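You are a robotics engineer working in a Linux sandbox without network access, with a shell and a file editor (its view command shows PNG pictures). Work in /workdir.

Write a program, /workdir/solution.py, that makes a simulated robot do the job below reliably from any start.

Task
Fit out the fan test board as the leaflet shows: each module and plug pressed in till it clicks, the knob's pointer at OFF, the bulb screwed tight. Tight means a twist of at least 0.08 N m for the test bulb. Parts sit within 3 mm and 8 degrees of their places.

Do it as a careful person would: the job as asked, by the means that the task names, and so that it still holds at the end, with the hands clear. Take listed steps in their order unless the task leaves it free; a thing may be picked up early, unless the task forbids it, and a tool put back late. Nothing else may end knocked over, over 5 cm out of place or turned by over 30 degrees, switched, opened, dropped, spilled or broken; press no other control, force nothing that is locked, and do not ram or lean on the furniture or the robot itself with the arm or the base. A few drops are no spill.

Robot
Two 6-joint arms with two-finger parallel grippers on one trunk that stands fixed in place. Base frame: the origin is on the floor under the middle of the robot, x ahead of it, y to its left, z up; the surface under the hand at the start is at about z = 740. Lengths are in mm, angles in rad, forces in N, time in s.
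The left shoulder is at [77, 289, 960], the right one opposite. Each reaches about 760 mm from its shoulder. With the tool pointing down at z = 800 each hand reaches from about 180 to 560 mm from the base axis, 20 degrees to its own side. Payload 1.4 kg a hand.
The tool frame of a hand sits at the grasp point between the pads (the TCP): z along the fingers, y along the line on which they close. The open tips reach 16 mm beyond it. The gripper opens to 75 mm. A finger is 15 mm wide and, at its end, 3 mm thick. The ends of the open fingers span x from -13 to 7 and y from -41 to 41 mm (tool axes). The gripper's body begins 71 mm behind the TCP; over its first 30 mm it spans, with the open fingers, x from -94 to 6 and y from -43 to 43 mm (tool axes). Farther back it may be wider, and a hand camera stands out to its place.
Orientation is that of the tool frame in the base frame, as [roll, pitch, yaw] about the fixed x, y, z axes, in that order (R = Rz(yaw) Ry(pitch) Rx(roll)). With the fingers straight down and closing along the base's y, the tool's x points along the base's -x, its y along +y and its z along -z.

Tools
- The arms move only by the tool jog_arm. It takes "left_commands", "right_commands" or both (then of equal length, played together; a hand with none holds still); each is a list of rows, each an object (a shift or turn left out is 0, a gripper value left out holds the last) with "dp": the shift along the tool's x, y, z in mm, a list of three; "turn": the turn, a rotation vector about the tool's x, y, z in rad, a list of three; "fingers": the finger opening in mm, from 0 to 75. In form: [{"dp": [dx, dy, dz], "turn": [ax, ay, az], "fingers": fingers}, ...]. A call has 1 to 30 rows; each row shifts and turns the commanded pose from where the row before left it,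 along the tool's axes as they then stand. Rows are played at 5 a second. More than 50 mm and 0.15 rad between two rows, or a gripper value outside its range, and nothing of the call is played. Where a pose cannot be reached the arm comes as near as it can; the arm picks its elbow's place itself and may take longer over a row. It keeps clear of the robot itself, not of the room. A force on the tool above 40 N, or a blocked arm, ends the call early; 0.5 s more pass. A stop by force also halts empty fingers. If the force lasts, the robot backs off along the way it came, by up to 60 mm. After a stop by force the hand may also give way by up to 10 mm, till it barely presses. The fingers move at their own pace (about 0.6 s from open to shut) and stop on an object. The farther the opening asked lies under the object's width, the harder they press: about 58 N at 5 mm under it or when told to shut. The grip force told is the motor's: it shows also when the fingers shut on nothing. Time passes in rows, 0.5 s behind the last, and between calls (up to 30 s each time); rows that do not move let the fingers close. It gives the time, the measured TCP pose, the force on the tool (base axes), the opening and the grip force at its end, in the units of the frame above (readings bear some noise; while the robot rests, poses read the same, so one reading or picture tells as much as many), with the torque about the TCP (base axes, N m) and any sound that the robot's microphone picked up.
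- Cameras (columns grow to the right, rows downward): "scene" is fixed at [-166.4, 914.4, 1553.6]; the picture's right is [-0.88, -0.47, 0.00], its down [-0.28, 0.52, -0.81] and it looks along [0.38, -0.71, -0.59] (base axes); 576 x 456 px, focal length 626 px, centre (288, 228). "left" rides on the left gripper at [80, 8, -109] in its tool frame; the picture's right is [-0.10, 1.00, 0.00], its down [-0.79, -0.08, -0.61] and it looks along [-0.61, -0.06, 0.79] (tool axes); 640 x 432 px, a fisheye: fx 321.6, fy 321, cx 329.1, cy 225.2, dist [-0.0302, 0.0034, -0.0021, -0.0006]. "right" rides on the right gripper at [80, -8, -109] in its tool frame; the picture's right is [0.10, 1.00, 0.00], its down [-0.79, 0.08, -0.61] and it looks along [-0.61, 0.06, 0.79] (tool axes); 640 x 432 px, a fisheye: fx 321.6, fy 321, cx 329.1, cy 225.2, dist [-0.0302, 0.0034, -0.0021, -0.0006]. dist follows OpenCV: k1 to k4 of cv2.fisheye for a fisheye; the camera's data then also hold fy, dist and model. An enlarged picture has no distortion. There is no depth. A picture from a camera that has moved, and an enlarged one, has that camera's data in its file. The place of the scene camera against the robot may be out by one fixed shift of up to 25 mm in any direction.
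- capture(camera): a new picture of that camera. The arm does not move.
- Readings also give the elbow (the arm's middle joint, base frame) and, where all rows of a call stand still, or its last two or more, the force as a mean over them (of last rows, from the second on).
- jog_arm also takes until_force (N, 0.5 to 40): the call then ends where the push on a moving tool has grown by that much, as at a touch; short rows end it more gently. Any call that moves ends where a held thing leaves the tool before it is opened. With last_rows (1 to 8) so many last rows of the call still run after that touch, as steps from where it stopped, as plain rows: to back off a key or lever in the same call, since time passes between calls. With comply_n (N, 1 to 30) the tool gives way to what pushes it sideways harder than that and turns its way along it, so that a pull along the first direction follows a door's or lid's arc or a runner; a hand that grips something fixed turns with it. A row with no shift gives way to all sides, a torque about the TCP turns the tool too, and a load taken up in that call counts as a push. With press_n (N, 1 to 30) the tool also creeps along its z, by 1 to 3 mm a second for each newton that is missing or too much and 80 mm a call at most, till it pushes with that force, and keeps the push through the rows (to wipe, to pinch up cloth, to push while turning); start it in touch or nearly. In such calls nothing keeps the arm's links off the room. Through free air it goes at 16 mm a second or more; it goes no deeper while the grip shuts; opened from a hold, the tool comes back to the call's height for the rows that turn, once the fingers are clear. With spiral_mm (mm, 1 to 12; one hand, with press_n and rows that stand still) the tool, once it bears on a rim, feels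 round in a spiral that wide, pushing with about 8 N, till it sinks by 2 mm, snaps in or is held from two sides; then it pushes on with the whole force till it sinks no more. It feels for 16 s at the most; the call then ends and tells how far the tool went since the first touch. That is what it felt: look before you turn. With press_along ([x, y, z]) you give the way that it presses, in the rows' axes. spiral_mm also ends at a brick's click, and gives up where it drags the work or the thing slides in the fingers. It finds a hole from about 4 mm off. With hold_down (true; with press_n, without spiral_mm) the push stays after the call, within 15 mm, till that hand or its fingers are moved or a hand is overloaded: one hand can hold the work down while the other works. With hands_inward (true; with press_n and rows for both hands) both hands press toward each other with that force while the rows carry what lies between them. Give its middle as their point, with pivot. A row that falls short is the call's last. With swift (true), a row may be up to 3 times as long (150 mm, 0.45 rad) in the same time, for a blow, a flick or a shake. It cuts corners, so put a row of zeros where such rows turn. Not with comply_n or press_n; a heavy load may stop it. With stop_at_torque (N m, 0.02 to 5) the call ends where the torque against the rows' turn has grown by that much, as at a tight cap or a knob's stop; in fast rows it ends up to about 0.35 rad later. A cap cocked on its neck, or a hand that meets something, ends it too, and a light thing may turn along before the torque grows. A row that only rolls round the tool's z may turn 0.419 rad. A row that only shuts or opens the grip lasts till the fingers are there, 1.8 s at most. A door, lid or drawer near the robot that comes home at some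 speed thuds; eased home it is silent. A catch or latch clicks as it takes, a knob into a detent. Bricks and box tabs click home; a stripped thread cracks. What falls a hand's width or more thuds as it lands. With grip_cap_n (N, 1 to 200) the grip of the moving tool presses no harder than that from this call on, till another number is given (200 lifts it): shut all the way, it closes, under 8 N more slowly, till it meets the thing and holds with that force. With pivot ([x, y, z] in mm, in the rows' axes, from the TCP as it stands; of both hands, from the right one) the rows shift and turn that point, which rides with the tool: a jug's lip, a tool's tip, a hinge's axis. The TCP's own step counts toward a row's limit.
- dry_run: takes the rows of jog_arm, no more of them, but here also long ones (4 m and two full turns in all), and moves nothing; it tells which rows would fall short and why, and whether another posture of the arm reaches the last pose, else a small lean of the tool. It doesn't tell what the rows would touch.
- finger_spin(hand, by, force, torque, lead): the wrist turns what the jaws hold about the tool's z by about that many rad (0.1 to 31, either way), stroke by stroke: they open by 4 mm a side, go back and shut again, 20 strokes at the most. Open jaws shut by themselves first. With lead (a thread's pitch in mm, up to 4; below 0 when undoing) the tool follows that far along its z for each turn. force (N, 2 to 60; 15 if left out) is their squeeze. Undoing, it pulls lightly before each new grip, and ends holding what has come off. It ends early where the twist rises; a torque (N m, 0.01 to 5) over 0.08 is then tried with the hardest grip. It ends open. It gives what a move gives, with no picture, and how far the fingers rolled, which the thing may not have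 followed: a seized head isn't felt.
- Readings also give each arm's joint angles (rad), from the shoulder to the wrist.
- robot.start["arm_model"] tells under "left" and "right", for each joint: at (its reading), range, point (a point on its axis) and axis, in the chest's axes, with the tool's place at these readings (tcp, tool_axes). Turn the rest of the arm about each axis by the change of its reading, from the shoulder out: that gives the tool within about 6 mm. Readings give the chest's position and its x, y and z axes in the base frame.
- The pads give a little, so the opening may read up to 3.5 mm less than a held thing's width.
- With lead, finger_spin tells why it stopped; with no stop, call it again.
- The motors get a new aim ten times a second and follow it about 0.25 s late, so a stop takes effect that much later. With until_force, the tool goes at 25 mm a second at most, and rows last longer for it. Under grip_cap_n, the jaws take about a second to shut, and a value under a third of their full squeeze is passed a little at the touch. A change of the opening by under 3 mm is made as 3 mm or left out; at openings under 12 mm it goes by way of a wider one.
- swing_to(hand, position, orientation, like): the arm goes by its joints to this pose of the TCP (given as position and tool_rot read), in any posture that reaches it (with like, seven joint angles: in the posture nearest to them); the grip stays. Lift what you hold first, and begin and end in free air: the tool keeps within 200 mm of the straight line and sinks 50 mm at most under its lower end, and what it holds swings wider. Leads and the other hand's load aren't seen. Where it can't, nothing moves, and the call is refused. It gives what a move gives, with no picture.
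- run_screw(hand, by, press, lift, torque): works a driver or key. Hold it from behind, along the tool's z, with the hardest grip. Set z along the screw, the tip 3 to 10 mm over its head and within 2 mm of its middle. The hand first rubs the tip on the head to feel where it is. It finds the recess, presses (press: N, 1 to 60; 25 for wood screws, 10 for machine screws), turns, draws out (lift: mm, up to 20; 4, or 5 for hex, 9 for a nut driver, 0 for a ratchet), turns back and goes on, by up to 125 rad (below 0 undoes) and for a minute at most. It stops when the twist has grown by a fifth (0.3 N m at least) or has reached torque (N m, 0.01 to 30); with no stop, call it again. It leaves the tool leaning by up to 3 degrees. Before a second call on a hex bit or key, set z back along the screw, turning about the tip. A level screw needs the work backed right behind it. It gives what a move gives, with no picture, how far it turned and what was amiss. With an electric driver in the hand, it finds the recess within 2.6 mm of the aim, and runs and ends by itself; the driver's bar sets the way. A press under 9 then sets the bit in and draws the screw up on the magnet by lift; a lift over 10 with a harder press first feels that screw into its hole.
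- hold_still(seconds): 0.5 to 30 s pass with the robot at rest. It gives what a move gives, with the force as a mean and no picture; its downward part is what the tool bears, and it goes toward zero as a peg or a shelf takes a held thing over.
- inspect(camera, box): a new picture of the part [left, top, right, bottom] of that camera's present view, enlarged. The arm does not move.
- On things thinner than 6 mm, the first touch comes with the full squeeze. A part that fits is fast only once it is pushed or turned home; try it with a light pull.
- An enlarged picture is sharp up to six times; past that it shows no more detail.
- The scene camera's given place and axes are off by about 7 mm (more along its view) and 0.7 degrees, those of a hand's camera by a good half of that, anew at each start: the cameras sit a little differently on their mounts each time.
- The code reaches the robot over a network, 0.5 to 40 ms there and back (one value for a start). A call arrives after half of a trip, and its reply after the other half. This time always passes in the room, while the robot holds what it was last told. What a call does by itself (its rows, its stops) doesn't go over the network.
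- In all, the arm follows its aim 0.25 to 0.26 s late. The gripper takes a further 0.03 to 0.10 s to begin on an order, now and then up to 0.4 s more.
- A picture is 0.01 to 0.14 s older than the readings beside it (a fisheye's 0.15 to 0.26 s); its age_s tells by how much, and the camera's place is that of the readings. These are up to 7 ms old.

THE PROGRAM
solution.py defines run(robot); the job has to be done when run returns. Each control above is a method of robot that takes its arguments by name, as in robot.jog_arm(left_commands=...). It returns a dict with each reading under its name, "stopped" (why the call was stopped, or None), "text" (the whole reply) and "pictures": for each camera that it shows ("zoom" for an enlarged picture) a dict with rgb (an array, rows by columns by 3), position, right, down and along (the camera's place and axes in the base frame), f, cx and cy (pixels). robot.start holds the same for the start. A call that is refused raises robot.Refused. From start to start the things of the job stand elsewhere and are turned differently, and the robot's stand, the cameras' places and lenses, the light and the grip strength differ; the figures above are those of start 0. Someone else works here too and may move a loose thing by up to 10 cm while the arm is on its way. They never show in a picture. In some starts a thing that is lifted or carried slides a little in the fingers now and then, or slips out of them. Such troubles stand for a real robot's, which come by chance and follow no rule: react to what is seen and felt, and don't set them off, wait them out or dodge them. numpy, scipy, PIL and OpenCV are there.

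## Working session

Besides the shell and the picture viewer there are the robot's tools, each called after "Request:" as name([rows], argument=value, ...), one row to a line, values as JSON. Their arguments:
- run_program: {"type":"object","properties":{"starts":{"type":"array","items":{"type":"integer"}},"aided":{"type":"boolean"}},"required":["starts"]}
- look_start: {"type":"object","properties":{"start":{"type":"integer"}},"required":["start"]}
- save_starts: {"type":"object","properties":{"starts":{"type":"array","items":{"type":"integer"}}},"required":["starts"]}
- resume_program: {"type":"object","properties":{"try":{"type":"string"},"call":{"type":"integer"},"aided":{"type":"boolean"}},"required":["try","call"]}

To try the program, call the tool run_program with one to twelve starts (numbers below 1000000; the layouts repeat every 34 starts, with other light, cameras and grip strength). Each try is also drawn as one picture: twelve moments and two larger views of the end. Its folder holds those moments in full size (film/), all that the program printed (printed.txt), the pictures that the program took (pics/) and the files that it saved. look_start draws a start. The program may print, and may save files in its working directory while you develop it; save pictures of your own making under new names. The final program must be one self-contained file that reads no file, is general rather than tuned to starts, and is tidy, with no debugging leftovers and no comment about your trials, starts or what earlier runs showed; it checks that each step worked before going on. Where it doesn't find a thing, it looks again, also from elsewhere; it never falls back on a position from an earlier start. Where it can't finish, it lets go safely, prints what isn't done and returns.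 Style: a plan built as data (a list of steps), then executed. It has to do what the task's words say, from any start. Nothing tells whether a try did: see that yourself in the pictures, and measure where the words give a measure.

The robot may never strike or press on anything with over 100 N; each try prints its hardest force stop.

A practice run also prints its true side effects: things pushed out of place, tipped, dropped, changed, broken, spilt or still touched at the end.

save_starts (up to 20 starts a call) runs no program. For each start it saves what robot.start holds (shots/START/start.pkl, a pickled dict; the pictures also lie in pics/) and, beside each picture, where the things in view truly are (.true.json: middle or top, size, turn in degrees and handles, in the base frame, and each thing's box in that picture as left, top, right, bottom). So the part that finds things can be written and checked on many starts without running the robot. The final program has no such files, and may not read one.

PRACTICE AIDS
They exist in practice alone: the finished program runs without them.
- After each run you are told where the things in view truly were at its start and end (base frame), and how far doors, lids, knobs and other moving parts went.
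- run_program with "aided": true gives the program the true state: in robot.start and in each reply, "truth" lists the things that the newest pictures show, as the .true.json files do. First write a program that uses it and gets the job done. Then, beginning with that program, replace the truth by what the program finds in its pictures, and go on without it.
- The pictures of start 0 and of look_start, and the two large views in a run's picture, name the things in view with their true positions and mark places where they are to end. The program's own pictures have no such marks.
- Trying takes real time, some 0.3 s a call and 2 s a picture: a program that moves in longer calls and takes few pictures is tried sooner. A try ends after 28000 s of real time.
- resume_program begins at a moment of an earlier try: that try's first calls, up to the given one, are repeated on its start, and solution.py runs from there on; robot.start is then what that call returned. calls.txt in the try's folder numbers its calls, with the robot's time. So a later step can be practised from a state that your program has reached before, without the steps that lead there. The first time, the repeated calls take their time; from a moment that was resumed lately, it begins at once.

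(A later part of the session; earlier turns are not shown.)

```bash
cd /workdir; cat src/40_hand.py src/45_room.py src/60_cell.py src/65_plan.py
```

```text
# ---------------------------------------------------------------- the hand's shape

FINGER = np.array([(16, -6.5, 2.8), (5, -17, 4.6), (-5, -26, 6.8), (-21, -41, 12), (-33, -53, 17), (-48, -93, 23), (-60, -93, 23)])


def finger_shape(sign):
    """A finger with its pad in the plane y = 0; FINGER lists z, its back edge's x and its thickness."""
    rings = [at(rect(6.5 - back, thick, (6.5 + back) / 2, sign * thick / 2), z) for z, back, thick in FINGER[::-1]]
    return Shape([rings[k:k + 2] for k in range(len(rings) - 1)], spacing=20)


def finger_points():
    points = []
    for z in (16, 12, 8, 3, -3, -10, -18, -27, -37, -48, -60):
        back, thick = (np.interp(-z, -FINGER[:, 0], FINGER[:, k]) for k in (1, 2))
        points.append(grid(np.linspace(back, 6.5, 3 + int((6.5 - back) / 18)), [0, thick], [z]))
    return np.vstack(points)


def finger_outline(gap):
    """The outline of the fingertips as their own hand's camera sees it, to which their rounded ends seem a little short."""
    z, back, thick = FINGER[:3].T
    line = np.vstack([np.c_[back, 0 * z, z][::-1], [6.5, 0, 16], np.c_[6.5 + 0 * z, thick, z]]) + [-0.35, gap / 2, -2]
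    return Shape([], [(line[k:k + 2] * [1, sign, 1], [1, 0, 0]) for sign in (-1, 1) for k in range(len(line) - 1)], 0.5)


FINGER_SHAPES = {sign: finger_shape(sign) for sign in (-1, 1)}
FINGER_POINTS = finger_points()
PALM = Shape([prism(rect(101, 110, -44, 0), -90, -52), lathe([(31, -200), (31, -88)], -44, 0, 8)], spacing=1e4)
CAMERA = Shape([prism(rect(112, 40, 44, 0), -131, -106)], spacing=1e4)
HAND_BALLS = np.array([*np.c_[grid([-82, -56, -30, -4], [-32, 0, 32], [-76]), np.full(12, 15)], (-80, 0, -98, 20),
                       *[(-44, 0, z, 31) for z in (-105, -135, -166)],
                       *[(x, 8, -119, 7) for x in range(-5, 80, 12)], (87, 8, -118, 14.5)], float)
LINK_RADII = np.array([42, 42, 42, 42, 45, 45, 45, 48, 55, 48])


def hand_balls(T, gap, side):
    """Centres and radii of balls that cover the fingers and the hand with its camera."""
    across = np.multiply.outer(gap, [[0, 0.5, 0]])
    fingers = np.concatenate([FINGER_POINTS + across, FINGER_POINTS * [1, -1, 1] - across], -2)
    centres = np.concatenate([apply(T, fingers), apply(T, HAND_BALLS[:, :3] * [1, side, 1])], -2)
    return centres, np.r_[np.zeros(2 * len(FINGER_POINTS)), HAND_BALLS[:, 3]]


def arm_balls(model, q, gap):
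    """The same for the hand and the whole arm."""
    T, points, axes = chain(model.side, q + model.errors[:6] + sag(model.side, q))
    hand, radii = hand_balls(T, gap, model.side)
    shoulder, elbow, wrist, neck = (points[..., k, :] for k in (1, 2, 3, 4))
    links = [neck + model.side * s * axes[..., 4, :] for s in (45, 72)] + [(neck + wrist) / 2]
    links += [wrist + s / 5 * (elbow - wrist) for s in range(6)] + [elbow + 0.3 * (shoulder - elbow)]
    return apply(model.base, np.concatenate([hand, np.stack(links, -2)], -2)), np.r_[radii, LINK_RADII]


def finger_covers(T, gap, margin):
    fingers = [Thing("finger", T @ shift(y=sign * gap / 2), shape) for sign, shape in FINGER_SHAPES.items()]
    return [(thing, margin) for thing in [Thing("palm", T, PALM), *fingers]]


def hands_apart(givers, gaps, taker, gap):
    """How near two hands come while one goes in to the pose taker, and the other leaves each of the poses givers."""
    hand = [t for t, _ in finger_covers(np.eye(4), gap + 4, 0)] + [Thing("camera", np.eye(4), CAMERA)]
    room = np.full(len(givers), 15.0)
    for come, go in ((0, 0), (14, 0), (0, 14), (35, 0), (0, 35)):
        clear = room > 4
        if clear.any():
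            poses = shift(z=come) @ inv(taker) @ givers[clear] @ shift(z=-go)
            room[clear] = np.minimum(room[clear], clearance(*hand_balls(poses, gaps[clear] + 4, 0), hand, 15))
    return room


# ---------------------------------------------------------------- what is in the way

def block(x, y, z):
    return Shape([prism(rect(x[1] - x[0], y[1] - y[0], sum(x) / 2, sum(y) / 2), *z)], spacing=1e4)


SHOULDERS = [lathe([(62, 880), (62, 985), (25, 1022)], 60, y, 12) for y in (-300, 300)]
BEAM = Thing("beam", np.eye(4), Shape([prism(rect(342, 1040, -29, 0), 700, 893), *SHOULDERS], spacing=1e4), 22)
LEAFLET = Shape([[np.c_[np.full(3, x), [(150, 0), (340, 0), (315, 252)]] for x in (-208, 212)]], spacing=1e4)
NEIGHBOURS = [((-900, -428), (-200, 140), (0, 60)), ((-900, -445), (140, 380), (0, 260)), ((-430, -366), (-82, -4), (0, 40)),
              ((-423, -359), (48, 112), (0, 47)), ((-405, -377), (66, 94), (0, 142)), ((-400, -357), (-155, -129), (0, 20))]
TABLE_LOW, TABLE_HIGH = np.array([-420, -255]), np.array([520, 380])


def furniture(board):
    """The work place that the board is screwed to, with the next work place to its left."""
    bench = board @ shift(z=TABLE - PLATE)
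    return [BEAM, Thing("table", bench, block((-1000, 560), (-262, 420), (-50, 0))),
            Thing("wall", bench, block((TABLE_HIGH[0], 900), (-1000, 600), (-50, 900)), 2),
            Thing("leaflet", bench, LEAFLET, 4), Thing("board", board, BOARD_BOX),
            Thing("brackets", bench, block((-162, 178), (-12, 12), (0, 7))),
            *[Thing("neighbour", bench, block(*box), 3) for box in NEIGHBOURS]]


def on_table(board, point, margin):
    place = apply(inv(board), point)[:2]
    return (place > TABLE_LOW - margin).all() and (place < TABLE_HIGH + margin).all()


def clearance(centres, radii, things, far=40.0):
    """For each set of balls, how near it comes to the things; far at the most."""
    flat = centres.reshape(-1, 3)
    radii = np.broadcast_to(radii, centres.shape[:-1]).ravel()
    gaps = np.full(len(flat), far)
    for thing in things:
        shape = thing.shape
        index = np.flatnonzero(norm(flat - thing.middle) < shape.radius + radii + far + thing.pad)
        local = apply(inv(thing.pose), flat[index])
        rough = norm(np.maximum(abs(local - shape.centre) - (shape.high - shape.centre), 0)) - radii[index] - thing.pad
        near = rough < gaps[index]
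        if near.any():
            index = index[near]
            fine = shape.distance(local[near]) - radii[index] - thing.pad
            gaps[index] = np.minimum(gaps[index], np.where(rough[near] > -radii[index] - thing.pad, np.maximum(fine, rough[near]), fine))
    return gaps.reshape(centres.shape[:-1]).min(-1)


def apart(centres, radii, other_centres, other_radii):
    """For each set of balls, how near it comes to another set; only every few of the fingers' points count."""
    mine, theirs = ((r > 0) | (np.arange(len(r)) % 7 == 0) for r in (radii, other_radii))
    distances = cdist(centres[..., mine, :].reshape(-1, 3), other_centres[theirs]) - np.maximum(other_radii[theirs], 8)
    return (distances.min(1).reshape(*centres.shape[:-2], -1) - np.maximum(radii[mine], 8)).min(-1)


# ---------------------------------------------------------------- both arms in the room

SIGHT = unit(np.array([-0.3, 0, 0.95]))


class Cell:
    """The two arms, what they hold and what stands round them."""

    def __init__(self, robot):
        self.arms = [Arm(robot, hand) for hand in SIDES]
        self.board, self.fixed, self.parts, self.fitted = np.eye(4), [], [], []
        self.last_seen, self.tried, self.shunned, self.at_hand, self.ghosts = None, None, [], [], []
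        self.due = 0
        self.rng = np.random.default_rng(0)

    @property
    def clicks(self):
        return sum(arm.clicks for arm in self.arms)

    def other(self, arm):
        return self.arms[arm is self.arms[0]]

    def around(self, part):
        return [t for t in self.fixed + self.parts if t is not part]

    def holder(self, part):
        return next((arm for arm in self.arms if arm.part is part), None)

    def forget(self, part):
        self.parts.remove(part)
        self.last_seen = part.middle
        self.ghosts.append(part.middle)

    def shun(self):
        """Takes note that the last grip didn't lead anywhere."""
        self.shunned += [self.tried] * (self.tried is not None)

    def balls(self, arm, q, gap=None):
        centres, radii = arm_balls(arm.model, q, arm.gap if gap is None else gap)
        if arm.part:
            corners = arm.part.shape.corners[::1 + len(arm.part.shape.corners) // 40]
            centres = np.concatenate([centres, apply(arm.model.tool(q) @ arm.held, corners)], -2)
            radii = np.r_[radii, np.zeros(len(corners))]
        return centres, radii

    def room(self, arm, q, gap=None):
        """How near the arm comes to anything, at each of the joint angles q."""
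        balls, other = self.balls(arm, q, gap), self.other(arm)
        return np.minimum(clearance(*balls, self.around(arm.part)), apart(*balls, *self.balls(other, other.q)) - 12)

    def travel(self, arm, goal, fingers=None):
        """Takes the arm to the joint angles goal, on a way that keeps clear of everything."""
        gap = arm.gap if fingers is None else max(fingers, arm.gap)
        ends = np.array([arm.q, goal])
        tight, tools = self.room(arm, ends, gap), arm.model.tool(ends)

        def passable(growth, a, b):
            q = np.linspace(a, b, 3 + int(abs(b - a).max() / 0.035))
            away = cdist(arm.model.tool(q)[:, :3, 3], tools[:, :3, 3]) + 150 * cdist(q, ends)
            return (self.room(arm, q, gap) > np.minimum((tight - 1 + growth * away).min(1), 22)).all()

        lifts = np.array([shift(z=up) @ T @ shift(z=-back) for T in tools for up, back in grid([0, 30, 70, 120, 180], [0, 50])[1:]])
        hubs = arm.model.joints(pointing(self.rng.uniform([250, -150, 950], [480, 330, 1060], (40, 3)) * [1, arm.side, 1],
                                         self.rng.uniform(-1.5, 1.5, 40), self.rng.uniform(0, 0.7, 40)))
        nodes = np.vstack([arm.model.joints(lifts), hubs, ends + [0.2, 0, 0, 0, 0, 0]])
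        nodes = nodes[np.isfinite(nodes).all(1)]
        nodes = np.vstack([ends, nodes[self.room(arm, nodes, gap) > min(8, *tight)]])
        way = next(filter(None, (lazy_route(nodes, partial(passable, growth)) for growth in (0.12, 0.05, 0))), None)
        if way is None:
            raise Trouble("no clear way")
        for node in nodes[way[1:]]:
            arm.follow(np.linspace(arm.q, node, 12), 180, fingers)

    def park(self, arm):
        home = np.radians([-20 if arm.side > 0 else -5, -20, 111, 76, 90, 0])
        if abs(arm.q - home).max() > 0.05:
            self.travel(arm, home)
            arm.anchor()

    def outlooks(self, arm, target, distances):
        """Joint angles, clear of everything, from which the arm's camera sees the target past the fingers."""
        yaw, tilt, distance = grid(np.radians(np.arange(-165, 180, 15)), np.radians(np.arange(-30, 61, 10)), distances).T
        q = arm.model.joints(pointing(target, yaw, tilt) @ frame(p=-np.outer(distance, SIGHT) - arm.model.mount[:3, 3]))
        q = q[q[:, 2] > 0.65]
        return q[self.room(arm, q) > 25]


# ---------------------------------------------------------------- choosing grips

Seat = namedtuple("Seat", "pose depth")
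REGRIP, HAND_OVER = 3.0, 3.5


def slant_costs(tools):
    return 0.9 * np.arccos(np.clip(-tools[..., 2, 2], -1, 1)) ** 2 + 4 * tools[..., 2, 1] ** 2


def grip_costs(things, arm, tools, widths, depth=0, slack=0.0):
    """How awkward it is for the arm to come straight down to each of the tool poses: on the table, or so deep into a seat."""
    costs = np.full(tools.shape[:-2], np.inf)
    index = np.nonzero(((tools[..., 2, 2] < -0.31) & (abs(tools[..., 2, 1]) < 0.36) | (slack > 0)) & np.isfinite(widths))
    q, above = arm.model.joints(np.array([tools[index], shift(z=depth + 22 if depth else 45) @ tools[index]]))
    left = spare(q, above)
    good = left.min(1) > 0.04 - 0.012 * slack
    index, q, left = tuple(k[good] for k in index), q[good], left[good]
    for chunk in np.array_split(np.arange(len(q)), 1 + len(q) // 1500):
        where = tuple(k[chunk] for k in index)
        gaps = np.minimum(np.broadcast_to(widths, costs.shape)[where] + (4 if depth else 8), 78)
        centres, radii = arm_balls(arm.model, q[chunk], gaps)
        fingers = clearance(centres[:, radii == 0], 0, things, 8)
        sideways = clearance(centres[:, radii == 0] + 5 * UP, 0, things, 8)
        body = clearance(centres[:, radii > 0], radii[radii > 0], things, 20)
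        cost = (slant_costs(tools[where]) + 0.6 * np.exp(-left[chunk] / 0.15).sum(1) + 1.5 * np.exp(-sideways / 2.5)
                + 1.2 * np.exp(-body / 7) + 1.1 * stretch(q[chunk]))
        costs[where] = np.where((fingers + slack > 1.5) & (body + slack > 3), cost, np.inf)
    return costs


def twins(part, seat):
    """The part's poses in its seat that look alike."""
    return seat.pose @ frame(rz(np.linspace(0, 2 * np.pi, LOOKS[part.kind][1] or 24, endpoint=False)))


def nearest_twin(part, seat):
    return max(twins(part, seat), key=lambda goal: goal[:3, 0] @ part.pose[:3, 0])


def in_seat(part, seat):
    off = offset(nearest_twin(part, seat), part.pose)
    return norm(off[:2]) < 5 and off[2] < seat.depth - 2 and norm(off[3:]) < 0.3


def seatings(cell, arm, seat):
    """The held part's poses in its seat, and what each costs in the grip that it is in."""
    goals = twins(arm.part, seat)
    return goals, grip_costs(cell.around(arm.part), arm, goals @ inv(arm.held), arm.gap, seat.depth, 2.5)


def free_spots(cell, part):
    """A few places on the table, spread out, with room for a part and the fingers."""
    places = apply(cell.board, at(grid(np.arange(-300, 301, 15), np.arange(-225, 60, 15)), TABLE - PLATE + 16))
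    room = clearance(places[:, None], part.shape.radius, [t for t in cell.around(part) if t.kind != "table"], 45)
    merit = np.where(room > 6, room - 0.25 * np.maximum(abs(places[:, 0] - 390) - 50, 0) - 0.06 * abs(places[:, 1]), -np.inf)
    chosen = []
    while len(chosen) < 5 and np.isfinite(merit.max()):
        chosen.append(places[merit.argmax()] * [1, 1, 0] + TABLE * UP)
        merit[norm(places[:, :2] - chosen[-1][:2]) < 70] = -np.inf
    return np.array(chosen)


def meeting(cell, giver, grip):
    """A pose in the air at which the other hand can take the held part with that grip, or None."""
    poses = frame(Rotation.from_quat(cell.rng.normal(size=(12000, 4))).as_matrix(), cell.rng.uniform([290, -80, 865], [420, 80, 950], (12000, 3)))
    costs, joints = 0.004 * poses[:, 2, 3], []
    for arm, tool in ((giver, inv(giver.held)), (grip.arm, grip.tool)):
        joints.append(arm.model.joints(np.array([poses @ tool, poses @ tool @ shift(z=-45)])))
        costs = costs + np.exp(-spare(*joints[-1]) / 0.25).sum(1) + 0.3 * (poses @ tool)[:, 2, 2]
    for k in np.argsort(costs)[:min(60, np.isfinite(costs).sum())]:
        (mine, radii), (theirs, _) = (arm_balls(arm.model, q[:, k], np.full(2, 60)) for arm, q in zip((giver, grip.arm), joints))
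        links = len(LINK_RADII)
        if (clearance(np.r_[mine, theirs], radii, cell.around(giver.part)).min() > 22
                and min(apart(a, radii, b[0, -links:], radii[-links:]).min() for a, b in ((mine, theirs), (theirs, mine))) > 25):
            return poses[k]
    return None


class Prospects:
    """What it costs to get a part into its seat from each way of holding it: at once, by the other hand, or by way of the table."""

    def __init__(self, cell, part, seat):
        self.cell, self.part, self.seat, self.things = cell, part, seat, cell.around(part)
        self.tools, self.widths, self.costs, bearings = grasps(part.kind)
        self.seated = np.array([grip_costs(self.things, arm, seat.pose @ self.tools, self.widths, seat.depth) for arm in cell.arms])
        order = LOOKS[part.kind][1] or bearings
        self.ends = np.tile(self.seated.reshape(2, order, -1).min(1), order)

    def grip(self, totals):
        a, g = np.unravel_index(totals.argmin(), totals.shape)
        return Grip(totals[a, g], self.cell.arms[a], self.tools[g], self.widths[g], UP, self.part.pose @ self.tools[g])

    def screwing_grip(self):
        """The grip on the seated part from which a hand can best turn it clockwise."""
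        costs = (self.seated + 3 * self.costs).reshape(2, 24, -1)
        strokes = [np.max([np.roll(costs, k, 1) for k in range(rows)], 0) + 0.6 * (6 - rows) for rows in (3, 4, 5, 6)]
        return self.grip(np.min(strokes, 0).reshape(2, -1))

    def takers(self, giver):
        """The grips in which the other hand would best seat the part."""
        taker = self.cell.other(giver)
        costs = np.where(self.widths < WIDE, self.ends[self.cell.arms.index(taker)] + self.costs, np.inf)
        best = np.argsort(costs)[:min(40, np.isfinite(costs).sum())]
        return [Grip(costs[g] + HAND_OVER, taker, self.tools[g], self.widths[g], None, None) for g in best]

    def handing(self, giver, tools, widths):
        """What a hand-over costs from each of the giver's grips (columns) to each of the taker's, as far as that is worth knowing."""
        takers = self.takers(giver)
        costs = np.full((len(takers) + 1, len(tools)), np.inf)
        for row, grip in zip(costs, takers):
            open_ = np.isfinite(widths) & ((costs.min(0) > grip.cost + 0.3) | (len(tools) == 1))
            room = hands_apart(tools[open_], widths[open_], grip.tool, grip.width)
            row[open_] = np.where(room > 4, grip.cost + 2 * np.exp((4 - room) / 3), np.inf)
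        return costs

    def onward(self, wanted):
        """What it costs to seat the part without setting it down, from the wanted grips."""
        costs = self.ends.copy()
        for row, arm, these in zip(costs, self.cell.arms, wanted & (self.ends > HAND_OVER + 1)):
            row[these] = np.minimum(row[these], self.handing(arm, self.tools[these], self.widths[these]).min(0))
        return costs

    def on_table(self, places, costs):
        """Adds what it costs to hold the part at each of the places, which lie alike, for the most promising grips."""
        totals = np.full((len(places),) + costs.shape, np.inf, np.float32)
        for a, arm in enumerate(self.cell.arms):
            promise = costs[a] + slant_costs(places[0] @ self.tools) + 0 * self.widths.clip(0, 99)
            best = np.argsort(promise)[:min(40, np.isfinite(promise).sum())]
            totals[:, a, best] = costs[a, best] + grip_costs(self.things, arm, places[:, None] @ self.tools[best], self.widths[best])
        return totals

    @cached_property
    def stands(self):
        return np.array([frame(rz(np.arange(12) * np.pi / 6), spot) for spot in free_spots(self.cell, self.part)]).reshape(-1, 4, 4)

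    @cached_property
    def places(self):
        """For each way in which the part may be set down: poses on the table, and what it costs to go on from them."""
        places, stands = [], self.stands
        for rest in steady(self.part) if len(stands) else ():
            tools = rest @ self.tools
            level = (slant_costs(tools) < 1.1) & (abs(tools[:, 2, 1]) < 0.15) & np.isfinite(self.widths)
            costs = np.where(level, self.onward(level & (rest[2, 2] < 0.9)) + self.costs, np.inf)
            places.append((stands @ rest, REGRIP + np.minimum(self.on_table(stands @ rest, costs).min((1, 2)), 13 - 3 * rest[2, 2])))
        return places

    def best_grip(self, seating, ready=None):
        """The best grip on the part where it lies, by preference like one that is made ready. Without seating, it is only to be moved."""
        tools, totals = self.part.pose @ self.tools, np.full(self.ends.shape, np.inf)
        picks = np.array([self.costs + grip_costs(self.things, arm, tools, self.widths) + 2 * likeness(self.cell.shunned, arm, tools)
                          - likeness([ready] * bool(ready), arm, tools) for arm in self.cell.arms])
        if seating:
            totals = picks + self.ends
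        if totals.min() > REGRIP + 1.2 and picks.min() < 6:
            if seating:
                totals = picks + self.onward(picks < picks.min() + 3)
            if totals.min() > HAND_OVER + 3.5 or self.part.pose[2, 2] > 0.9:
                for poses, left in self.places:
                    totals = np.minimum(totals, (self.on_table(poses, picks) + left[:, None, None]).min(0))
        if np.isfinite(totals.min()):
            return self.grip(totals)._replace(cost=picks.flat[totals.argmin()])
        return fetch_grip(self.cell, self.part, self.things, ready)

    def best_place(self, arm):
        """The cost and the pose of the best place to set the held part down; as a last resort, leaning as it does now."""
        options, R, shape = [(np.inf, None)], self.part.pose[:3, :3], self.part.shape
        leaning = frame(R, -np.r_[R[:2] @ shape.centre, (shape.corners @ R[2]).min()])
        for poses, left in self.places + [(self.stands @ leaning, 11)] * bool(self.places):
            costs = left + grip_costs(self.things, arm, poses @ inv(arm.held), arm.gap, 0, 2.5)
            options.append((costs.min(), poses[costs.argmin()]))
        return min(options, key=lambda option: option[0])

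    def best_meeting(self, arm):
        """The cost, the taker's grip and the pose of the best hand-over of the held part."""
        takers, costs = self.takers(arm), self.handing(arm, inv(arm.held)[None], np.array([arm.gap + 1.5]))[:, 0]
        for k in np.argsort(costs)[:min(6, np.isfinite(costs).sum())]:
            pose = meeting(self.cell, arm, takers[k])
            if pose is not None:
                return costs[k], takers[k], pose
        return np.inf, None, None
```

```bash
cd /workdir; cat src/62_fetch.py src/90_main.py
```

```text
# ---------------------------------------------------------------- grips for parts that lie far off or hemmed in

# The tool's pose in the part's frame, the way by which the hand comes and goes, and the tool's pose in the room when the grip was chosen.
Grip = namedtuple("Grip", "cost arm tool width back pose")
# How well it can be made, the tool's first pose and its stroke, and the shift of the part.
Push = namedtuple("Push", "merit arm start stroke way")
FETCH = 10.0


def spare(*q):
    """How far each joint stays from its limits in all of these postures."""
    return np.minimum(np.subtract(q, JOINT_LOW), JOINT_HIGH - q).min(0)


def way_up(tools):
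    """The steepest way up that runs along the pads."""
    return unit(UP - tools[..., :3, 1] * tools[..., 2:3, 1])


@cache
def surface(shape):
    """Points spread over a shape, with their normals."""
    near = np.vstack([grid(*[np.arange(a + 0.4, b, 2.6) for a, b in zip(shape.low, shape.high)]), shape.corners])
    found = []
    for hull in shape.hulls:
        depth = near @ hull[:, :3].T - hull[:, 3]
        normals, depth = hull[depth.argmax(1), :3], depth.max(1)
        points = near - normals * depth[:, None]
        found.append(np.c_[points, normals][(depth > -2.4) & (depth < 0.3) & (shape.distance(points) > -0.15)])
    found = np.vstack(found)
    found = np.float32(found[np.unique((found / np.repeat([2.4, 1], 3)).round(), axis=0, return_index=True)[1]])
    return found[:, :3], found[:, 3:]


def pinch(part, tools):
    """For each tool pose: how far aside the part lies between the pads, its width there, and how well they would hold it, in mm."""
    points, normals = surface(part.shape)
    back = np.float32(inv(tools) @ part.pose)
    x, y, z = (back[:, k, :3] @ points.T + back[:, k, 3:] for k in range(3))
    facing = back[:, 1, :3] @ normals.T
    inside = np.minimum(np.minimum(16 - z, 6.5 - x), 0.73 * (x + 6.5 + 0.93 * (16 - z)))
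    ends, depths, places = [], [], []
    for sign in (1, -1):
        end = np.where(inside > -1.5, sign * y, -99).max(1)
        firm = np.minimum(np.minimum(inside, z + 18), np.minimum(40 * (sign * facing - 0.84), 2 * (sign * y - end[:, None]) + 7)).clip(None, 4.5)
        weights = np.maximum(firm - firm.max(1, keepdims=True) + 1, 0)
        ends.append(end)
        depths.append(firm.max(1))
        places.append(np.c_[(weights * x).sum(1), (weights * z).sum(1)] / weights.sum(1)[:, None])
    width = ends[0] + ends[1]
    return (ends[0] - ends[1]) / 2, width, np.minimum(np.minimum(*depths), 9 - 18 * norm(places[0] - places[1]) / np.maximum(width, 8))


def evolve(rng, rate, seeds, spread):
    """Breeds from the seeds the one that rates highest."""
    merits = np.concatenate([rate(batch) for batch in np.array_split(seeds, 1 + len(seeds) // 1500)])
    for generation in range(8):
        best = np.argsort(-merits)[:60]
        young = np.repeat(seeds[best], 12, 0)
        young = young + rng.normal(size=young.shape) * spread * 0.75 ** generation
        seeds, merits = np.vstack([seeds[best], young]), np.r_[merits[best], rate(young)]
    return seeds[merits.argmax()], merits.max()


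def likeness(grips, arm, tools):
    """How much the arm's tool poses are like those of the grips."""
    return sum(np.exp(-norm(tools[:, :3, :3] - grip.pose[:3, :3]).sum(1) / 0.8 - norm(tools[:, :3, 3] - grip.pose[:3, 3]) / 40)
               for grip in grips if grip.arm is arm)


def slanted(x, tips, depth):
    """Tool poses with a point of the fingers, so deep beyond the TCP, at the tips; x holds the yaw, the lean and the spin."""
    return frame(rz(x[:, 0]) @ ry(-x[:, 1]) @ DOWN @ rz(x[:, 2]), tips) @ shift(z=-depth)


def slants(cell, arm, part, count):
    """Yaws, leans and spins, drawn by lot, in which the arm might reach for the part."""
    return np.c_[cell.rng.normal(heading(part.middle - [60, 300 * arm.side, 0]), 0.8, count), cell.rng.uniform(0, 1.25, count), cell.rng.normal(0, 1, count)]


def tightest(margins):
    """A smooth least of each row of margins."""
    return -np.log(np.exp(-1.5 * np.clip(margins, -99, None)).sum(1)) / 1.5


def fetch_grip(cell, part, things, ready=None):
    """The grip, in any direction, that has the widest margins in hold, room and reach; by preference like one that is made ready."""
    def poses(x):
        return slanted(x[:, 3:], part.middle + x[:, :3], 12)

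    def rate(arm, x):
        tools, merits = poses(x), np.full(len(x), -np.inf)
        index = np.flatnonzero(np.isfinite(arm.model.joints(tools)).all(1))
        aside, width, hold = pinch(part, tools[index])
        tools = tools[index] @ shift(y=aside.clip(-40, 40))
        q, above = arm.model.joints(np.array([tools, frame(p=45 * way_up(tools)) @ tools]))
        good = (spare(q, above).min(1) > 0) & (hold > -8)
        if good.any():
            centres, radii = arm_balls(arm.model, q[good], width[good] + 5)
            fingers = clearance(centres[:, radii == 0], 0, things, 8)
            body = clearance(centres[:, radii > 0], radii[radii > 0], things + [part], 12)
            margins = np.c_[hold[good] - 2, fingers, 0.6 * (body - 1), 60 * spare(q, above)[good].min(1), (72 - width[good]) / 2]
            merits[index[good]] = (tightest(margins) - 0.4 * tools[good, 2, 1] ** 2 - 0.7 * stretch(q[good]) - 0.8 * likeness(cell.shunned, arm, tools[good])
                                   + 0.5 * (likeness([ready] * bool(ready), arm, tools[good]) - bool(ready)))
        return merits

    grips = []
    for arm in cell.arms:
        seeds = np.c_[apply(part.pose, cell.rng.choice(surface(part.shape)[0], 9000)) - part.middle, slants(cell, arm, part, 9000)]
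        if ready:
            yaw, lean, spin = Rotation.from_matrix(ready.pose[:3, :3] @ DOWN @ rx(1e-4)).as_euler("ZYZ")
            seeds[:1000] = cell.rng.normal([*(apply(ready.pose, [0, 0, 12]) - part.middle), yaw + np.pi, lean, np.pi - spin], [2] * 3 + [0.03] * 3, (1000, 6))
        x, merit = evolve(cell.rng, partial(rate, arm), seeds, np.array([4, 4, 3, 0.15, 0.1, 0.15]))
        aside, width, _ = pinch(part, poses(x[None]))
        tool = poses(x[None])[0] @ shift(y=aside[0])
        grips.append(Grip(FETCH - merit - 0.5 * bool(ready), arm, inv(part.pose) @ tool, width[0], way_up(tool), tool))
    return min(grips, key=lambda grip: grip.cost)


def push_along(cell, arm, part, way):
    """The best push of a part by the shift way, with the arm's shut fingers."""
    def poses(x):
        return slanted(x[:, 3:], part.middle + x[:, :3] @ axes, 16)

    def strokes(x):
        return way + np.outer(rear - x[:, 0], axes[0])

    def rate(x):
        tools, merits = poses(x), np.full(len(x), -np.inf)
        ends = frame(p=strokes(x)) @ tools
        q = arm.model.joints(np.array([shift(z=45) @ tools, shift(z=15) @ tools, tools, frame(p=strokes(x) / 2) @ tools, ends]))
        good = spare(*q).min(1) > 0
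        if good.any():
            centres, radii = arm_balls(arm.model, q[:, good], np.zeros((5, good.sum())))
            room, behind = clearance(centres[2:], radii, cell.around(part), 8).min(0), clearance(centres[:3], radii, [part], 8).min(0)
            met = apply(inv(part.pose), part.middle + np.c_[np.zeros(good.sum()), x[good, 1:3]] @ axes)
            margins = np.c_[room + 1, behind - 3, -2.5 - part.shape.distance(met), 60 * spare(*q)[good].min(1)]
            merits[good] = tightest(margins) - 0.1 * abs(x[good, 1]) + 0.03 * x[good, 0]
        return merits

    axes = np.array([unit(way), np.cross(UP, unit(way)), UP])
    rear = ((apply(part.pose, part.shape.corners) - part.middle) @ axes[0]).min()
    seeds = np.c_[cell.rng.uniform([rear - 25, -8, -8], [rear, 8, 15], (3000, 3)), slants(cell, arm, part, 3000)]
    x, merit = evolve(cell.rng, rate, seeds, np.array([4, 3, 3, 0.15, 0.1, 0.15]))
    return Push(merit - 0.03 * rear, arm, poses(x[None])[0], strokes(x[None])[0], way)


def best_push(cell, part):
    """The push that leaves a part where it is easiest to take, or None."""
    options, things = [], [t for t in cell.around(part) if t.kind != "table"]
    for way in unit(at(circle(1, n=12), 0)) @ cell.board[:3, :3].T:
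        room = clearance(apply(frame(p=np.outer(np.arange(0, 61, 5), way)) @ part.pose, part.shape.corners), 0, things, 6)
        length = 5 * (np.r_[room > min(room[0] - 1, 5), False].argmin() - 1)
        if length >= 20 and on_table(cell.board, part.middle + length * way, -30):
            push = max((push_along(cell, arm, part, length * way) for arm in cell.arms), key=lambda push: push.merit)
            trace("push", way.round(1), length, push.arm.hand, "%.1f" % push.merit, desc(push.start))  #dev
            if push.merit > 0:
                cost = fetch_grip(cell, Thing(part.kind, frame(p=push.way) @ part.pose), cell.around(part)).cost
                trace("   then %.1f" % (FETCH - cost))  #dev
                options.append((cost - 0.5 * min(push.merit, 2), push))
    return min(options, key=lambda option: option[0], default=(0, None))[1]


# ---------------------------------------------------------------- the job

def seat_of(cell, step):
    return Seat(cell.board @ shift(step.x, step.y, step.z), step.depth)


def step_of(part):
    return next(step for step in PLAN if step.kind == part.kind)


def shut_in(cell):
    """A loose part that could be taken much better now than when the board has filled up, or None."""
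    for part in cell.parts:
        if part not in cell.fitted + cell.at_hand:
            last = max(k for k, step in enumerate(PLAN) if step.kind == part.kind)
            then = cell.fixed + [Thing(step.kind, seat_of(cell, step).pose) for step in PLAN[:last]]
            tools, widths, _, _ = grasps(part.kind)
            if min(grip_costs(then, arm, part.pose @ tools, widths).min() for arm in cell.arms) > 4:
                late = fetch_grip(cell, part, then).cost
                trace("late", part.kind, "%.1f" % (FETCH - late))  #dev
                if late > FETCH - 1.5 and late > min(fetch_grip(cell, part, cell.fixed + cell.fitted).cost, FETCH) + 0.4:
                    return part
            cell.at_hand.append(part)
    return None


def fetch(cell, part, step):
    """Picks up the part, or first one that is in the way of it; or pushes it out of a corner."""
    for turns_left in (2, 1, 0):
        wanted = part.kind == step.kind
        choose = partial(Prospects(cell, part, seat_of(cell, step if wanted else step_of(part))).best_grip, wanted)
        grip = choose()
        others = [other for other in cell.parts if other is not part and other not in cell.fitted]
        if grip.cost < FETCH - 1.2 or not (others and turns_left):
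            break
        bare = fetch_grip(cell, part, cell.fixed + cell.fitted)
        trace("tight", part.kind, "%.1f bare %.1f" % (FETCH - grip.cost, FETCH - bare.cost))  #dev
        if bare.cost > min(grip.cost - 0.5, FETCH + 0.5):
            break
        balls = arm_balls(bare.arm.model, bare.arm.reach(bare.pose), bare.width + 5)
        part = min(others, key=lambda other: clearance(*balls, [other]))
    if grip.cost < FETCH + 0.3:
        take(cell, part, grip, choose)
    else:
        shove(cell, part)


def lay_aside(cell, arm):
    place = Prospects(cell, arm.part, seat_of(cell, step_of(arm.part))).best_place(arm)[1]
    if place is None:
        raise Trouble(f"no place for the {arm.part.kind}")
    put_down(cell, arm, place)


def carry(cell, arm, seat):
    """Takes the held part to its seat, or else to the other hand or to the table for a better grip."""
    part, prospects = arm.part, Prospects(cell, arm.part, seat)
    options = [(seatings(cell, arm, seat)[1].min() + 3 * arm.strikes, partial(enter, cell, arm, seat))]
    if options[0][0] > REGRIP + 1:
        cost, grip, pose = prospects.best_meeting(arm)
        options.append((cost + arm.strikes ** 2, partial(hand_over, cell, arm, grip, pose)))
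        if cost > HAND_OVER + 2.5 or part.pose[2, 2] > 0.9 or arm.strikes:
            cost, pose = prospects.best_place(arm)
            options.append((cost, partial(put_down, cell, arm, pose)))
    cost, action = min(options, key=lambda option: option[0])
    trace("carry", ["%s %.1f" % (a.func.__name__, c) for c, a in options])  #dev
    if np.isinf(cost):
        raise Trouble(f"no way on with the {part.kind}")
    action()


def advance(cell, step):
    """Makes the next move of a step, going by where things are now; tells whether the step is done."""
    seat = seat_of(cell, step)
    parts = [part for part in cell.parts if part.kind == step.kind and part not in cell.fitted]
    part = min(parts, key=lambda part: (not cell.holder(part), not in_seat(part, seat), part.middle[0]), default=None)
    busy = next((arm for arm in cell.arms if arm.part), None)
    if busy and busy.part is not part:
        lay_aside(cell, busy)
    elif part and in_seat(part, seat):
        if part.kind == "bulb":
            screw_tight(cell, part, seat)
        if cell.holder(part) or cell.clicks < cell.due:
            press_home(cell, part, seat)
        part.pose = nearest_twin(part, seat)
        cell.fitted.append(part)
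    elif busy:
        carry(cell, busy, seat)
    elif part is None or cell.last_seen is not None:
        search(cell)
        if step.kind in missing(cell):
            raise Trouble(f"the {step.kind} isn't found")
    else:
        fetch(cell, shut_in(cell) or part, step)
    return part in cell.fitted


def recover(cell):
    """Frees the hands after a trouble; a part that has slipped out is forgotten."""
    cell.shun()
    for arm in sorted(cell.arms, key=lambda arm: arm.part is not None):
        with suppress(Trouble):
            if arm.slipped:
                cell.forget(arm.part)
                arm.part = None
            arm.strikes += 1
            if cell.room(arm, arm.q) < 12:
                if not arm.part:
                    arm.grip(arm.gap + 8)
                withdraw(arm)


def perform(cell, step):
    """Sees one step through, move by move, and starts afresh from wherever things are after a trouble."""
    troubles, cell.shunned, cell.tried = 0, [], None
    cell.due = cell.clicks + (step.kind != "bulb")
    trace("=====", step.kind)  #dev
    for _ in range(60):
        try:
            if advance(cell, step):
                return
        except Trouble as trouble:
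            print(f"{step.kind}: {trouble}")
            recover(cell)
            troubles += 1
            if troubles == 12:
                break
    raise Trouble(f"the {step.kind} couldn't be fitted")


def stand_down(cell):
    """Sets down what a hand still holds and takes both arms back."""
    for arm in cell.arms:
        with suppress(Trouble):
            if arm.part:
                lay_aside(cell, arm)
        with suppress(Trouble):
            cell.park(arm)


def run(robot):
    cell = Cell(robot)
    try:
        set_up(cell)
        for step in PLAN:
            perform(cell, step)
        print("All parts are fitted.")
    except Trouble as trouble:
        print(f"Stopped: {trouble}. Not done: {', '.join(step.kind for step in PLAN[len(cell.fitted):])}.")
    stand_down(cell)
```

```bash
cd /workdir; cat src/70_sight.py src/75_hands.py
```

```text
# ---------------------------------------------------------------- looking closely

def look(cell, arm, points):
    """A view of the points that knows what may hide them."""
    view, other = arm.shoot(points), cell.other(arm)
    view.covers = ([(t, 0.4) for t in cell.parts] + finger_covers(other.tool, other.gap, 3)
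                   + [(t, -3.5 if t.kind in RACKS else -0.6) for t in cell.fixed if t.kind == "board" or t.kind in RACKS])
    return view


def surroundings(part, margin):
    return part.middle + grid([-1, 1], [-1, 1], [-1, 1]) * (0.6 * part.shape.radius + margin)


def stations(way, step):
    """Shifts from none up to way, about step apart."""
    return frame(p=np.linspace(0 * way, way, 1 + round(norm(way) / step)))


def register(cell, view, doubt):
    """Moves a view to where the board and its modules show it to be, and gives that motion."""
    def attempt(motion):
        view.move(motion)
        A = adjoint(inv(view.camera) @ cell.board)
        fit = fit_shape([view], BOARD, cell.board, A.T @ stiffness(1.5, 0.3) @ A, 3.5, box, 900, modules)
        view.move(inv(motion))
        return fit.score, cell.board @ inv(fit.pose) @ motion

    box, modules = next(t for t in cell.fixed if t.kind == "board"), [t for t in cell.fitted if t.kind not in LOOSE]
    score, motion = max(map(attempt, stations(-doubt, 5)), key=lambda pair: pair[0])
    motion = motion if score > 0.35 else np.eye(4)
    trace("reg %.2f" % score, deg6(offset(view.camera, motion @ view.camera)))  #dev
    view.move(motion)
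    return motion


def vantage(cell, arm, points, distances, liking, but=None):
    """Sets the arm's camera where it sees most of the points, if it can; liking rates the directions to look from."""
    target, other = points.mean(0), cell.other(arm)
    q = cell.outlooks(arm, target, distances)
    eyes = (arm.model.tool(q) @ arm.model.mount)[:, :3, 3]
    merit = liking(unit(eyes - target)) - norm(eyes - target) / 400 - 0.15 * abs(q - arm.q).max(1) - 0.6 * stretch(q)
    covers = finger_covers(other.tool, other.gap, 3) + [(t, 0.4) for t in cell.parts + cell.fixed if t.kind in (*SHAPES, "board")]
    centres, radii = cell.balls(other, other.q)
    for k in np.argsort(-merit)[:120]:
        free = (cdist(np.linspace(target, eyes[k], 12), centres[radii > 0]) - radii[radii > 0]).min() > 5
        merit[k] += 2 * free * unhidden(points, eyes[k], covers, but).mean()
    for k in np.argsort(-merit)[:3]:
        with suppress(Trouble):
            cell.travel(arm, q[k], 0)
            trace("vantage %.2f" % merit[k], arm.hand, unit(eyes[k] - target), norm(eyes[k] - target).round())  #dev
            return True
    return False


def locate(cell, arm, part, way=np.zeros(3)):
    """Measures a part that lies in view, even if it has toppled or shifted, perhaps along way; one that isn't there is forgotten."""
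    way = way + arm.doubt
    view = look(cell, arm, np.vstack([surroundings(part, 22), surroundings(part, 22) + way]))
    view.covers = [cover for cover in view.covers if cover[0] is not part]
    fit = max((best_lie(view, part.kind, start, 7) for start in stations(way, 8) @ part.pose), key=lambda fit: fit.score)
    for usual in (True, False):
        if fit.score < 0.6:
            floor = max(apply(part.pose, part.shape.corners)[:, 2].min(), TABLE)
            merit, _, other = recognise(view, [part.kind], view.pixels(part.middle + way / 2), floor, usual)
            trace("  again %.2f: %.2f %.2f" % (fit.score, merit, other.score if other else 0))  #dev
            if merit > 0.38 and other.score > 0.62:
                fit = max(fit, best_lie(view, part.kind, other.pose, 3), key=lambda fit: fit.score)
    trace("locate %.2f shown %.2f" % (fit.score, fit.shown), deg6(offset(part.pose, fit.pose)))  #dev
    if fit.score < 0.45:
        cell.forget(part)
        raise Trouble(f"the {part.kind} isn't where it was")
    part.pose = fit.pose


def fit_held(arm, views, tool, turns=False):
    """Measures where the part sits in the fingers; with turns, also how it is turned.

    Edges of the board can pass for the part's, so it is taken to sit as it first did, unless it has clearly slid.
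    """
    part, first = arm.part, arm.held if arm.first_held is None else arm.first_held
    A = adjoint(shift(z=-11) @ first)
    spread = np.linalg.inv(A.T @ stiffness((3, 0.8, 3), (1.2, 5, 1.2)) @ A)
    spread[5, 5] += 0.03 * (part.kind in ("knob", "capacitor"))
    prior = np.linalg.inv(spread)
    fit = fit_shape(views, part.shape, tool @ first, prior, 3.5, but=part)
    for least, slips in ((0.58, grid([-6, 0, 6], [0, 7], [-0.25, 0, 0.25])), (0.48, grid([-10, 0, 10], [-4, 4, 12], np.arange(-1.2, 1.3, 0.3)))):
        if fit.score < least:
            poses = tool @ shift(slips[:, 0], 0, slips[:, 1] + 11) @ frame(ry(slips[:, 2])) @ shift(z=-11) @ first
            fit = max([fit] + [fit_shape(views, part.shape, pose, prior, 5, but=part, most=120) for pose in poses],
                      key=lambda other: other.score * min(other.shown + 0.6, 1) - 0.005 * norm(offset(other.pose, tool @ first) * np.repeat([1, 30], 3)))
    slid = arm.first_held is None or turns
    if not slid:
        steady = fit_shape(views, part.shape, tool @ first, 30 * prior, 1.2, but=part)
        slid = fit.score > steady.score + 0.08
        fit = fit if slid else steady
    if turns and part.kind in ROUND:
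        fit = best_turn(views, part.kind, fit.pose, prior, part, 0.02)
    trace("held %.2f shown %.2f" % (fit.score, fit.shown), deg6(offset(arm.held, inv(tool) @ fit.pose)), "SLID" * (slid and arm.first_held is not None and not turns))  #dev
    if fit.score < 0.4:
        raise Trouble(f"the {part.kind} isn't seen in the fingers")
    arm.held, part.pose = inv(tool) @ fit.pose, fit.pose
    if slid:
        arm.first_held = arm.held


def check_held(cell, arm):
    fit_held(arm, [look(cell, arm, surroundings(arm.part, 15))], arm.tool)


def sight(cell, arm, watching):
    """Measures the held part against the board, and gives its pose in the frame of the tool as that reads."""
    part = arm.part
    views = [look(cell, eye, surroundings(part, 45)) for eye in [arm, cell.other(arm)][:1 + watching]]
    tool = register(cell, views[0], arm.doubt) @ arm.tool
    part.pose = tool @ arm.held
    if watching:
        register(cell, views[1], cell.other(arm).doubt)
    fit_held(arm, views, tool, watching)
    return inv(arm.tool) @ part.pose


def watch(cell, arm):
    """Sets the other hand's camera where it sees the held part's foot from another side, if it can."""
    part = arm.part
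    foot = part.shape.corners[part.shape.corners[:, 2] < 0.1]
    foot = apply(part.pose, foot[::1 + len(foot) // 8] - UP)
    own = unit(apply(arm.tool, arm.model.mount[:3, 3]) - foot.mean(0))
    return vantage(cell, cell.other(arm), np.vstack([foot, foot - 14 * UP * (part.pose[2, 3] > PLATE + 26)]), [190, 260, 340],
                   lambda rays: norm(np.cross(rays, own)) - 0.4 * abs(rays[:, 2] - 0.4))


def measure_seated(cell, arm, part, seat):
    """Measures a part that stands in its seat; gives its height over its goal, and the motion from true poses to the arm's readings."""
    view = look(cell, arm, surroundings(part, 45))
    motion, A, wobble = register(cell, view, arm.doubt), adjoint(shift(z=-10)), 6 if part.kind == "bulb" else 0.7
    prior = A.T @ stiffness((0.4, 0.4, 4), (wobble, wobble, 1)) @ A
    goal, fit = nearest_twin(part, seat), Fit(None, 0, None, 0)
    for leans in ([0], [-0.12, 0, 0.12]):
        if fit.score < 0.58:
            x, y, z = grid(leans, leans, np.arange(0, 13, 3)).T
            starts = goal @ shift(z=z + 10) @ frame(rx(x * wobble / 6) @ ry(y * wobble / 6)) @ shift(z=-10)
            fit = max((fit_shape([view], part.shape, start, prior, 2.5, but=part, most=160) for start in starts),
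                      key=lambda fit: fit.score - 0.012 * abs(fit.pose - part.pose)[2, 3])
    trace("in seat %.2f shown %.2f" % (fit.score, fit.shown), deg6(offset(goal, fit.pose)))  #dev
    if fit.score < 0.35:
        if not cell.holder(part):
            cell.forget(part)
        raise Trouble(f"the {part.kind} isn't seen in its seat")
    part.pose = fit.pose
    return (fit.pose - goal)[2, 3], inv(motion)


# ---------------------------------------------------------------- taking, handing over and laying down

def squeeze(part):
    return 25 if part.kind == "bulb" else 200


def opening(cell, arm, part, tool, width):
    """The opening at which the fingers have most room between a part and its neighbours."""
    gaps = np.minimum(width + np.arange(4, 17, 2), 75)
    centres, radii = hand_balls(np.repeat(tool[None], len(gaps), 0), gaps, arm.side)
    room = clearance(centres[:, radii == 0] + 4 * UP, 0, cell.around(part), 9)
    return gaps[np.minimum(room, (gaps - width) / 2).argmax()]


def hover(cell, part, grip):
    """Brings a hand, open, to where it starts for a grip."""
    arm, tool = grip.arm, part.pose @ grip.tool
    cell.travel(arm, arm.reach(frame(p=45 * grip.back) @ tool), opening(cell, arm, part, tool, grip.width))


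def straddle(arm, part, tool):
    """Gets the fingers round a part that is as wide as they open: one goes down first, and shoves the part against itself."""
    across, tips = tool[:3, 1], apply(tool, [0, 0, 14])
    lift = apply(part.pose, part.shape.corners)[:, 2].max() - apply(tool, FINGER_POINTS)[:, 2].min() - 0.5
    rolled = frame(turn(0.14 * np.cross(UP, across)), tips + lift * UP + 3.5 * across) @ frame(p=-tips) @ tool
    arm.glide(shift(z=14) @ rolled)
    arm.settle(shift(z=14) @ rolled, mm=(1, 1, 3), degrees=(1, 1, 2), tries=3)
    arm.glide(rolled, 35)
    arm.settle(rolled, mm=(1.5, 1.5, 1), degrees=(1, 1, 2), tries=3)
    trace("rolled", deg6(offset(rolled, arm.tool)))  #dev
    arm.glide(frame(p=-8 * across) @ rolled, 20)
    trace("shoved", deg6(offset(frame(p=-8 * across) @ rolled, arm.tool)))  #dev
    part.pose = frame(p=-7 * across) @ part.pose
    arm.glide(frame(p=-7.5 * across) @ tool, 20)


def close_on(part, grip, force):
    """Goes in from where the hand hovers and grips the part."""
    arm, tool, wide = grip.arm, part.pose @ grip.tool, grip.arm.gap
    if grip.width > WIDE:
        straddle(arm, part, tool)
    else:
        near = frame(p=np.clip((arm.tool - tool)[:3, 3] @ grip.back, 0, 17) * grip.back) @ tool
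        arm.glide(near)
        arm.settle(near, mm=max(0.15 * (wide - grip.width), 0.6) + 3 * abs(grip.back), degrees=(2, 2, 2), tries=3)
        arm.glide(tool, 35)
    short = arm.settle(part.pose @ grip.tool, mm=(1.3, 1.3, 1), degrees=(2.5, 2.5, 2.5), tries=3)
    trace("at grip", deg6(offset(part.pose @ grip.tool, arm.tool)), arm.gap, grip.width)  #dev
    if short > 4:
        raise Trouble(f"the fingers can't get round the {part.kind}")
    arm.grip(grip.width - 14, force)
    if not -5.5 < arm.gap - grip.width < 2.5:
        trace("gap", arm.gap)  #dev
        arm.grip(wide)
        raise Trouble(f"the fingers missed the {part.kind}")
    astray = twist_of(inv(arm.tool) @ part.pose @ grip.tool) * [1, 0, 1, 0, 1, 0]
    arm.part, arm.held, arm.first_held, arm.pinched, arm.strikes = part, twist(astray) @ inv(grip.tool), None, arm.gap, 0


def carried_over(part, grip, before):
    """The same grip on a part that has been measured anew, if that has changed little but a round one's roll; else None."""
    roll = heading(part.pose[:3, :2].T @ before[:3, 0]) * (part.kind in ROUND)
    tool = frame(rz(roll)) @ grip.tool
    change = offset(before @ grip.tool, part.pose @ tool)
    reached = np.isfinite(grip.arm.model.joints(part.pose @ tool)).all()
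    return grip._replace(tool=tool) if reached and norm(change[:3]) < 4 and norm(change[3:]) < 0.1 else None


def take(cell, part, grip, choose):
    """Hovers over a part and measures it till the grip, as choose renews it, suits where the part lies; then picks it up."""
    for looks in range(6):
        arm, tool, cell.tried = grip.arm, part.pose @ grip.tool, grip
        trace(part.kind, arm.hand, "cost %.1f" % grip.cost, desc(tool), "w%.0f" % grip.width, "" if grip.back is UP else "FETCH")  #dev
        cell.park(cell.other(arm))
        eye = apply(tool, arm.model.mount[:3, 3]) + 45 * grip.back
        points = apply(part.pose, part.shape.points[part.shape.seen_from(apply(inv(part.pose), eye))[0][::5]])
        hidden = unhidden(points, eye, [(t, -1) for t in cell.around(part)]).mean() < 0.7
        if not (hidden and not looks and vantage(cell, arm, points, [220, 300], lambda rays: rays[:, 2], part)):
            hover(cell, part, grip)
            if hidden and looks or looks == 5:
                break
        before = part.pose
        locate(cell, arm, part)
        renewed = carried_over(part, grip, before) if looks else None
        grip = renewed or choose(grip)
        if grip.cost > FETCH + 1:
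            raise Trouble(f"no grip on the {part.kind} as it lies")
        change = offset(arm.tool, frame(p=45 * grip.back) @ part.pose @ grip.tool)
        if grip.arm is arm and norm(change[:3]) < 12 and norm(change[3:]) < 0.2 and arm.gap > min(grip.width + 3, 73):
            break
    cell.tried = grip
    close_on(part, grip, squeeze(part))
    grip.arm.glide(frame(p=45 * grip.back) @ grip.arm.tool)
    check_held(cell, grip.arm)


def size_up(cell, arm, part, way=np.zeros(3)):
    """Measures a part from where it shows best, if the arm can get there; it may have shifted along way."""
    points = apply(part.pose, part.shape.corners[::5])
    if vantage(cell, arm, np.vstack([points, points + way]), [220, 300], lambda rays: rays[:, 2], part):
        locate(cell, arm, part, way)


def shove(cell, part):
    """Pushes a part that no grip can take to where it is easier to get at."""
    arm = cell.arms[int(part.middle[1] < 0)]
    cell.park(cell.other(arm))
    size_up(cell, arm, part)
    push = best_push(cell, part)
    if push is None:
        raise Trouble(f"no way to take the {part.kind}")
    arm, bias = push.arm, np.zeros(3)
    cell.park(cell.other(arm))
    cell.travel(arm, arm.reach(shift(z=45) @ push.start), 0)
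    for height in (15, 0):
        arm.glide(shift(z=height) @ push.start, 35)
        arm.settle(shift(z=height) @ push.start, mm=(1.5, 1.5, 2), degrees=(2, 2, 2), tries=3)
    trace("push from", deg6(offset(push.start, arm.tool)))  #dev
    for goal in stations(push.stroke, 7)[1:] @ push.start:
        arm.glide(frame(p=bias) @ goal, 25)
        bias = np.clip(bias + 0.6 * (goal - arm.tool)[:3, 3], -6, 6)
        trace("push", deg6(offset(goal, arm.tool)))  #dev
    arm.glide(shift(z=4) @ frame(p=-6 * unit(push.way)) @ arm.tool, 25)
    withdraw(arm)
    size_up(cell, arm, part, push.way)


def release(cell, arm):
    part, arm.part = arm.part, None
    arm.grip(min(opening(cell, arm, part, arm.tool, arm.gap + 1.5), arm.gap + 11))


def withdraw(arm):
    """Lifts the hand, as nearly straight up along its pads as it can reach."""
    ways = [frame(p=up * way_up(arm.tool)) @ arm.tool @ shift(z=-back) for up, back in ((45, 0), (32, 0), (22, 15), (10, 30), (0, 35))]
    arm.glide(next((way for way in ways if np.isfinite(arm.model.joints(way)).all()), arm.tool))


def put_down(cell, arm, goal):
    """Sets the held part down at the pose goal and lets go."""
    part = arm.part
    cell.park(cell.other(arm))
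    cell.travel(arm, arm.reach(shift(z=30) @ goal @ inv(arm.held)))
    check_held(cell, arm)
    arm.glide(shift(z=6) @ goal @ inv(arm.held))
    arm.settle(shift(z=6) @ goal, arm.held, mm=(2.5, 2.5, 3), degrees=(1, 1, 3), tries=2)
    for _ in range(3):
        height = part.pose[2, 3]
        arm.glide(shift(z=goal[2, 3] - 4 - height) @ arm.tool, 30)
        if height - part.pose[2, 3] < 1.5 or part.pose[2, 3] < goal[2, 3] + 0.3:
            break
    trace("put", deg6(offset(goal, part.pose)))  #dev
    pose = shift(*(part.pose - goal)[:2, 3]) @ goal
    release(cell, arm)
    part.pose = pose
    cell.shun()
    withdraw(arm)


def hand_over(cell, giver, grip, pose):
    """Holds the part out at pose, where the other hand takes it with that grip."""
    part, taker = giver.part, grip.arm
    cell.park(taker)
    cell.travel(giver, giver.reach(pose @ inv(giver.held)))
    before = part.middle
    check_held(cell, giver)
    if norm(part.middle - before) > 2.5:
        return
    grip = grip._replace(back=-(part.pose @ grip.tool)[:3, 2])
    cell.travel(taker, taker.reach(part.pose @ grip.tool @ shift(z=-45)), grip.width + 9)
    view = look(cell, taker, surroundings(part, 20))
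    starts = frame(p=grid([-5, 0, 5], [-5, 0, 5]) @ view.camera[:3, :2].T) @ part.pose
    fit = max((fit_shape([view], part.shape, start, level_prior(part.shape, start, 2, 1.5), 4, but=part) for start in starts),
              key=lambda fit: fit.score - 0.012 * norm((fit.pose - part.pose)[:3, 3]))
    trace("offered %.2f shown %.2f" % (fit.score, fit.shown), deg6(offset(part.pose, fit.pose)), desc(giver.tool), desc(taker.tool))  #dev
    if fit.score < 0.45:
        fit_held(giver, [view], giver.tool)
        raise Trouble(f"the {part.kind} sits otherwise in the fingers")
    part.pose = fit.pose
    close_on(part, grip, squeeze(part))
    release(cell, giver)
    giver.glide(giver.tool @ shift(z=-45))
    cell.park(giver)
    check_held(cell, taker)
```

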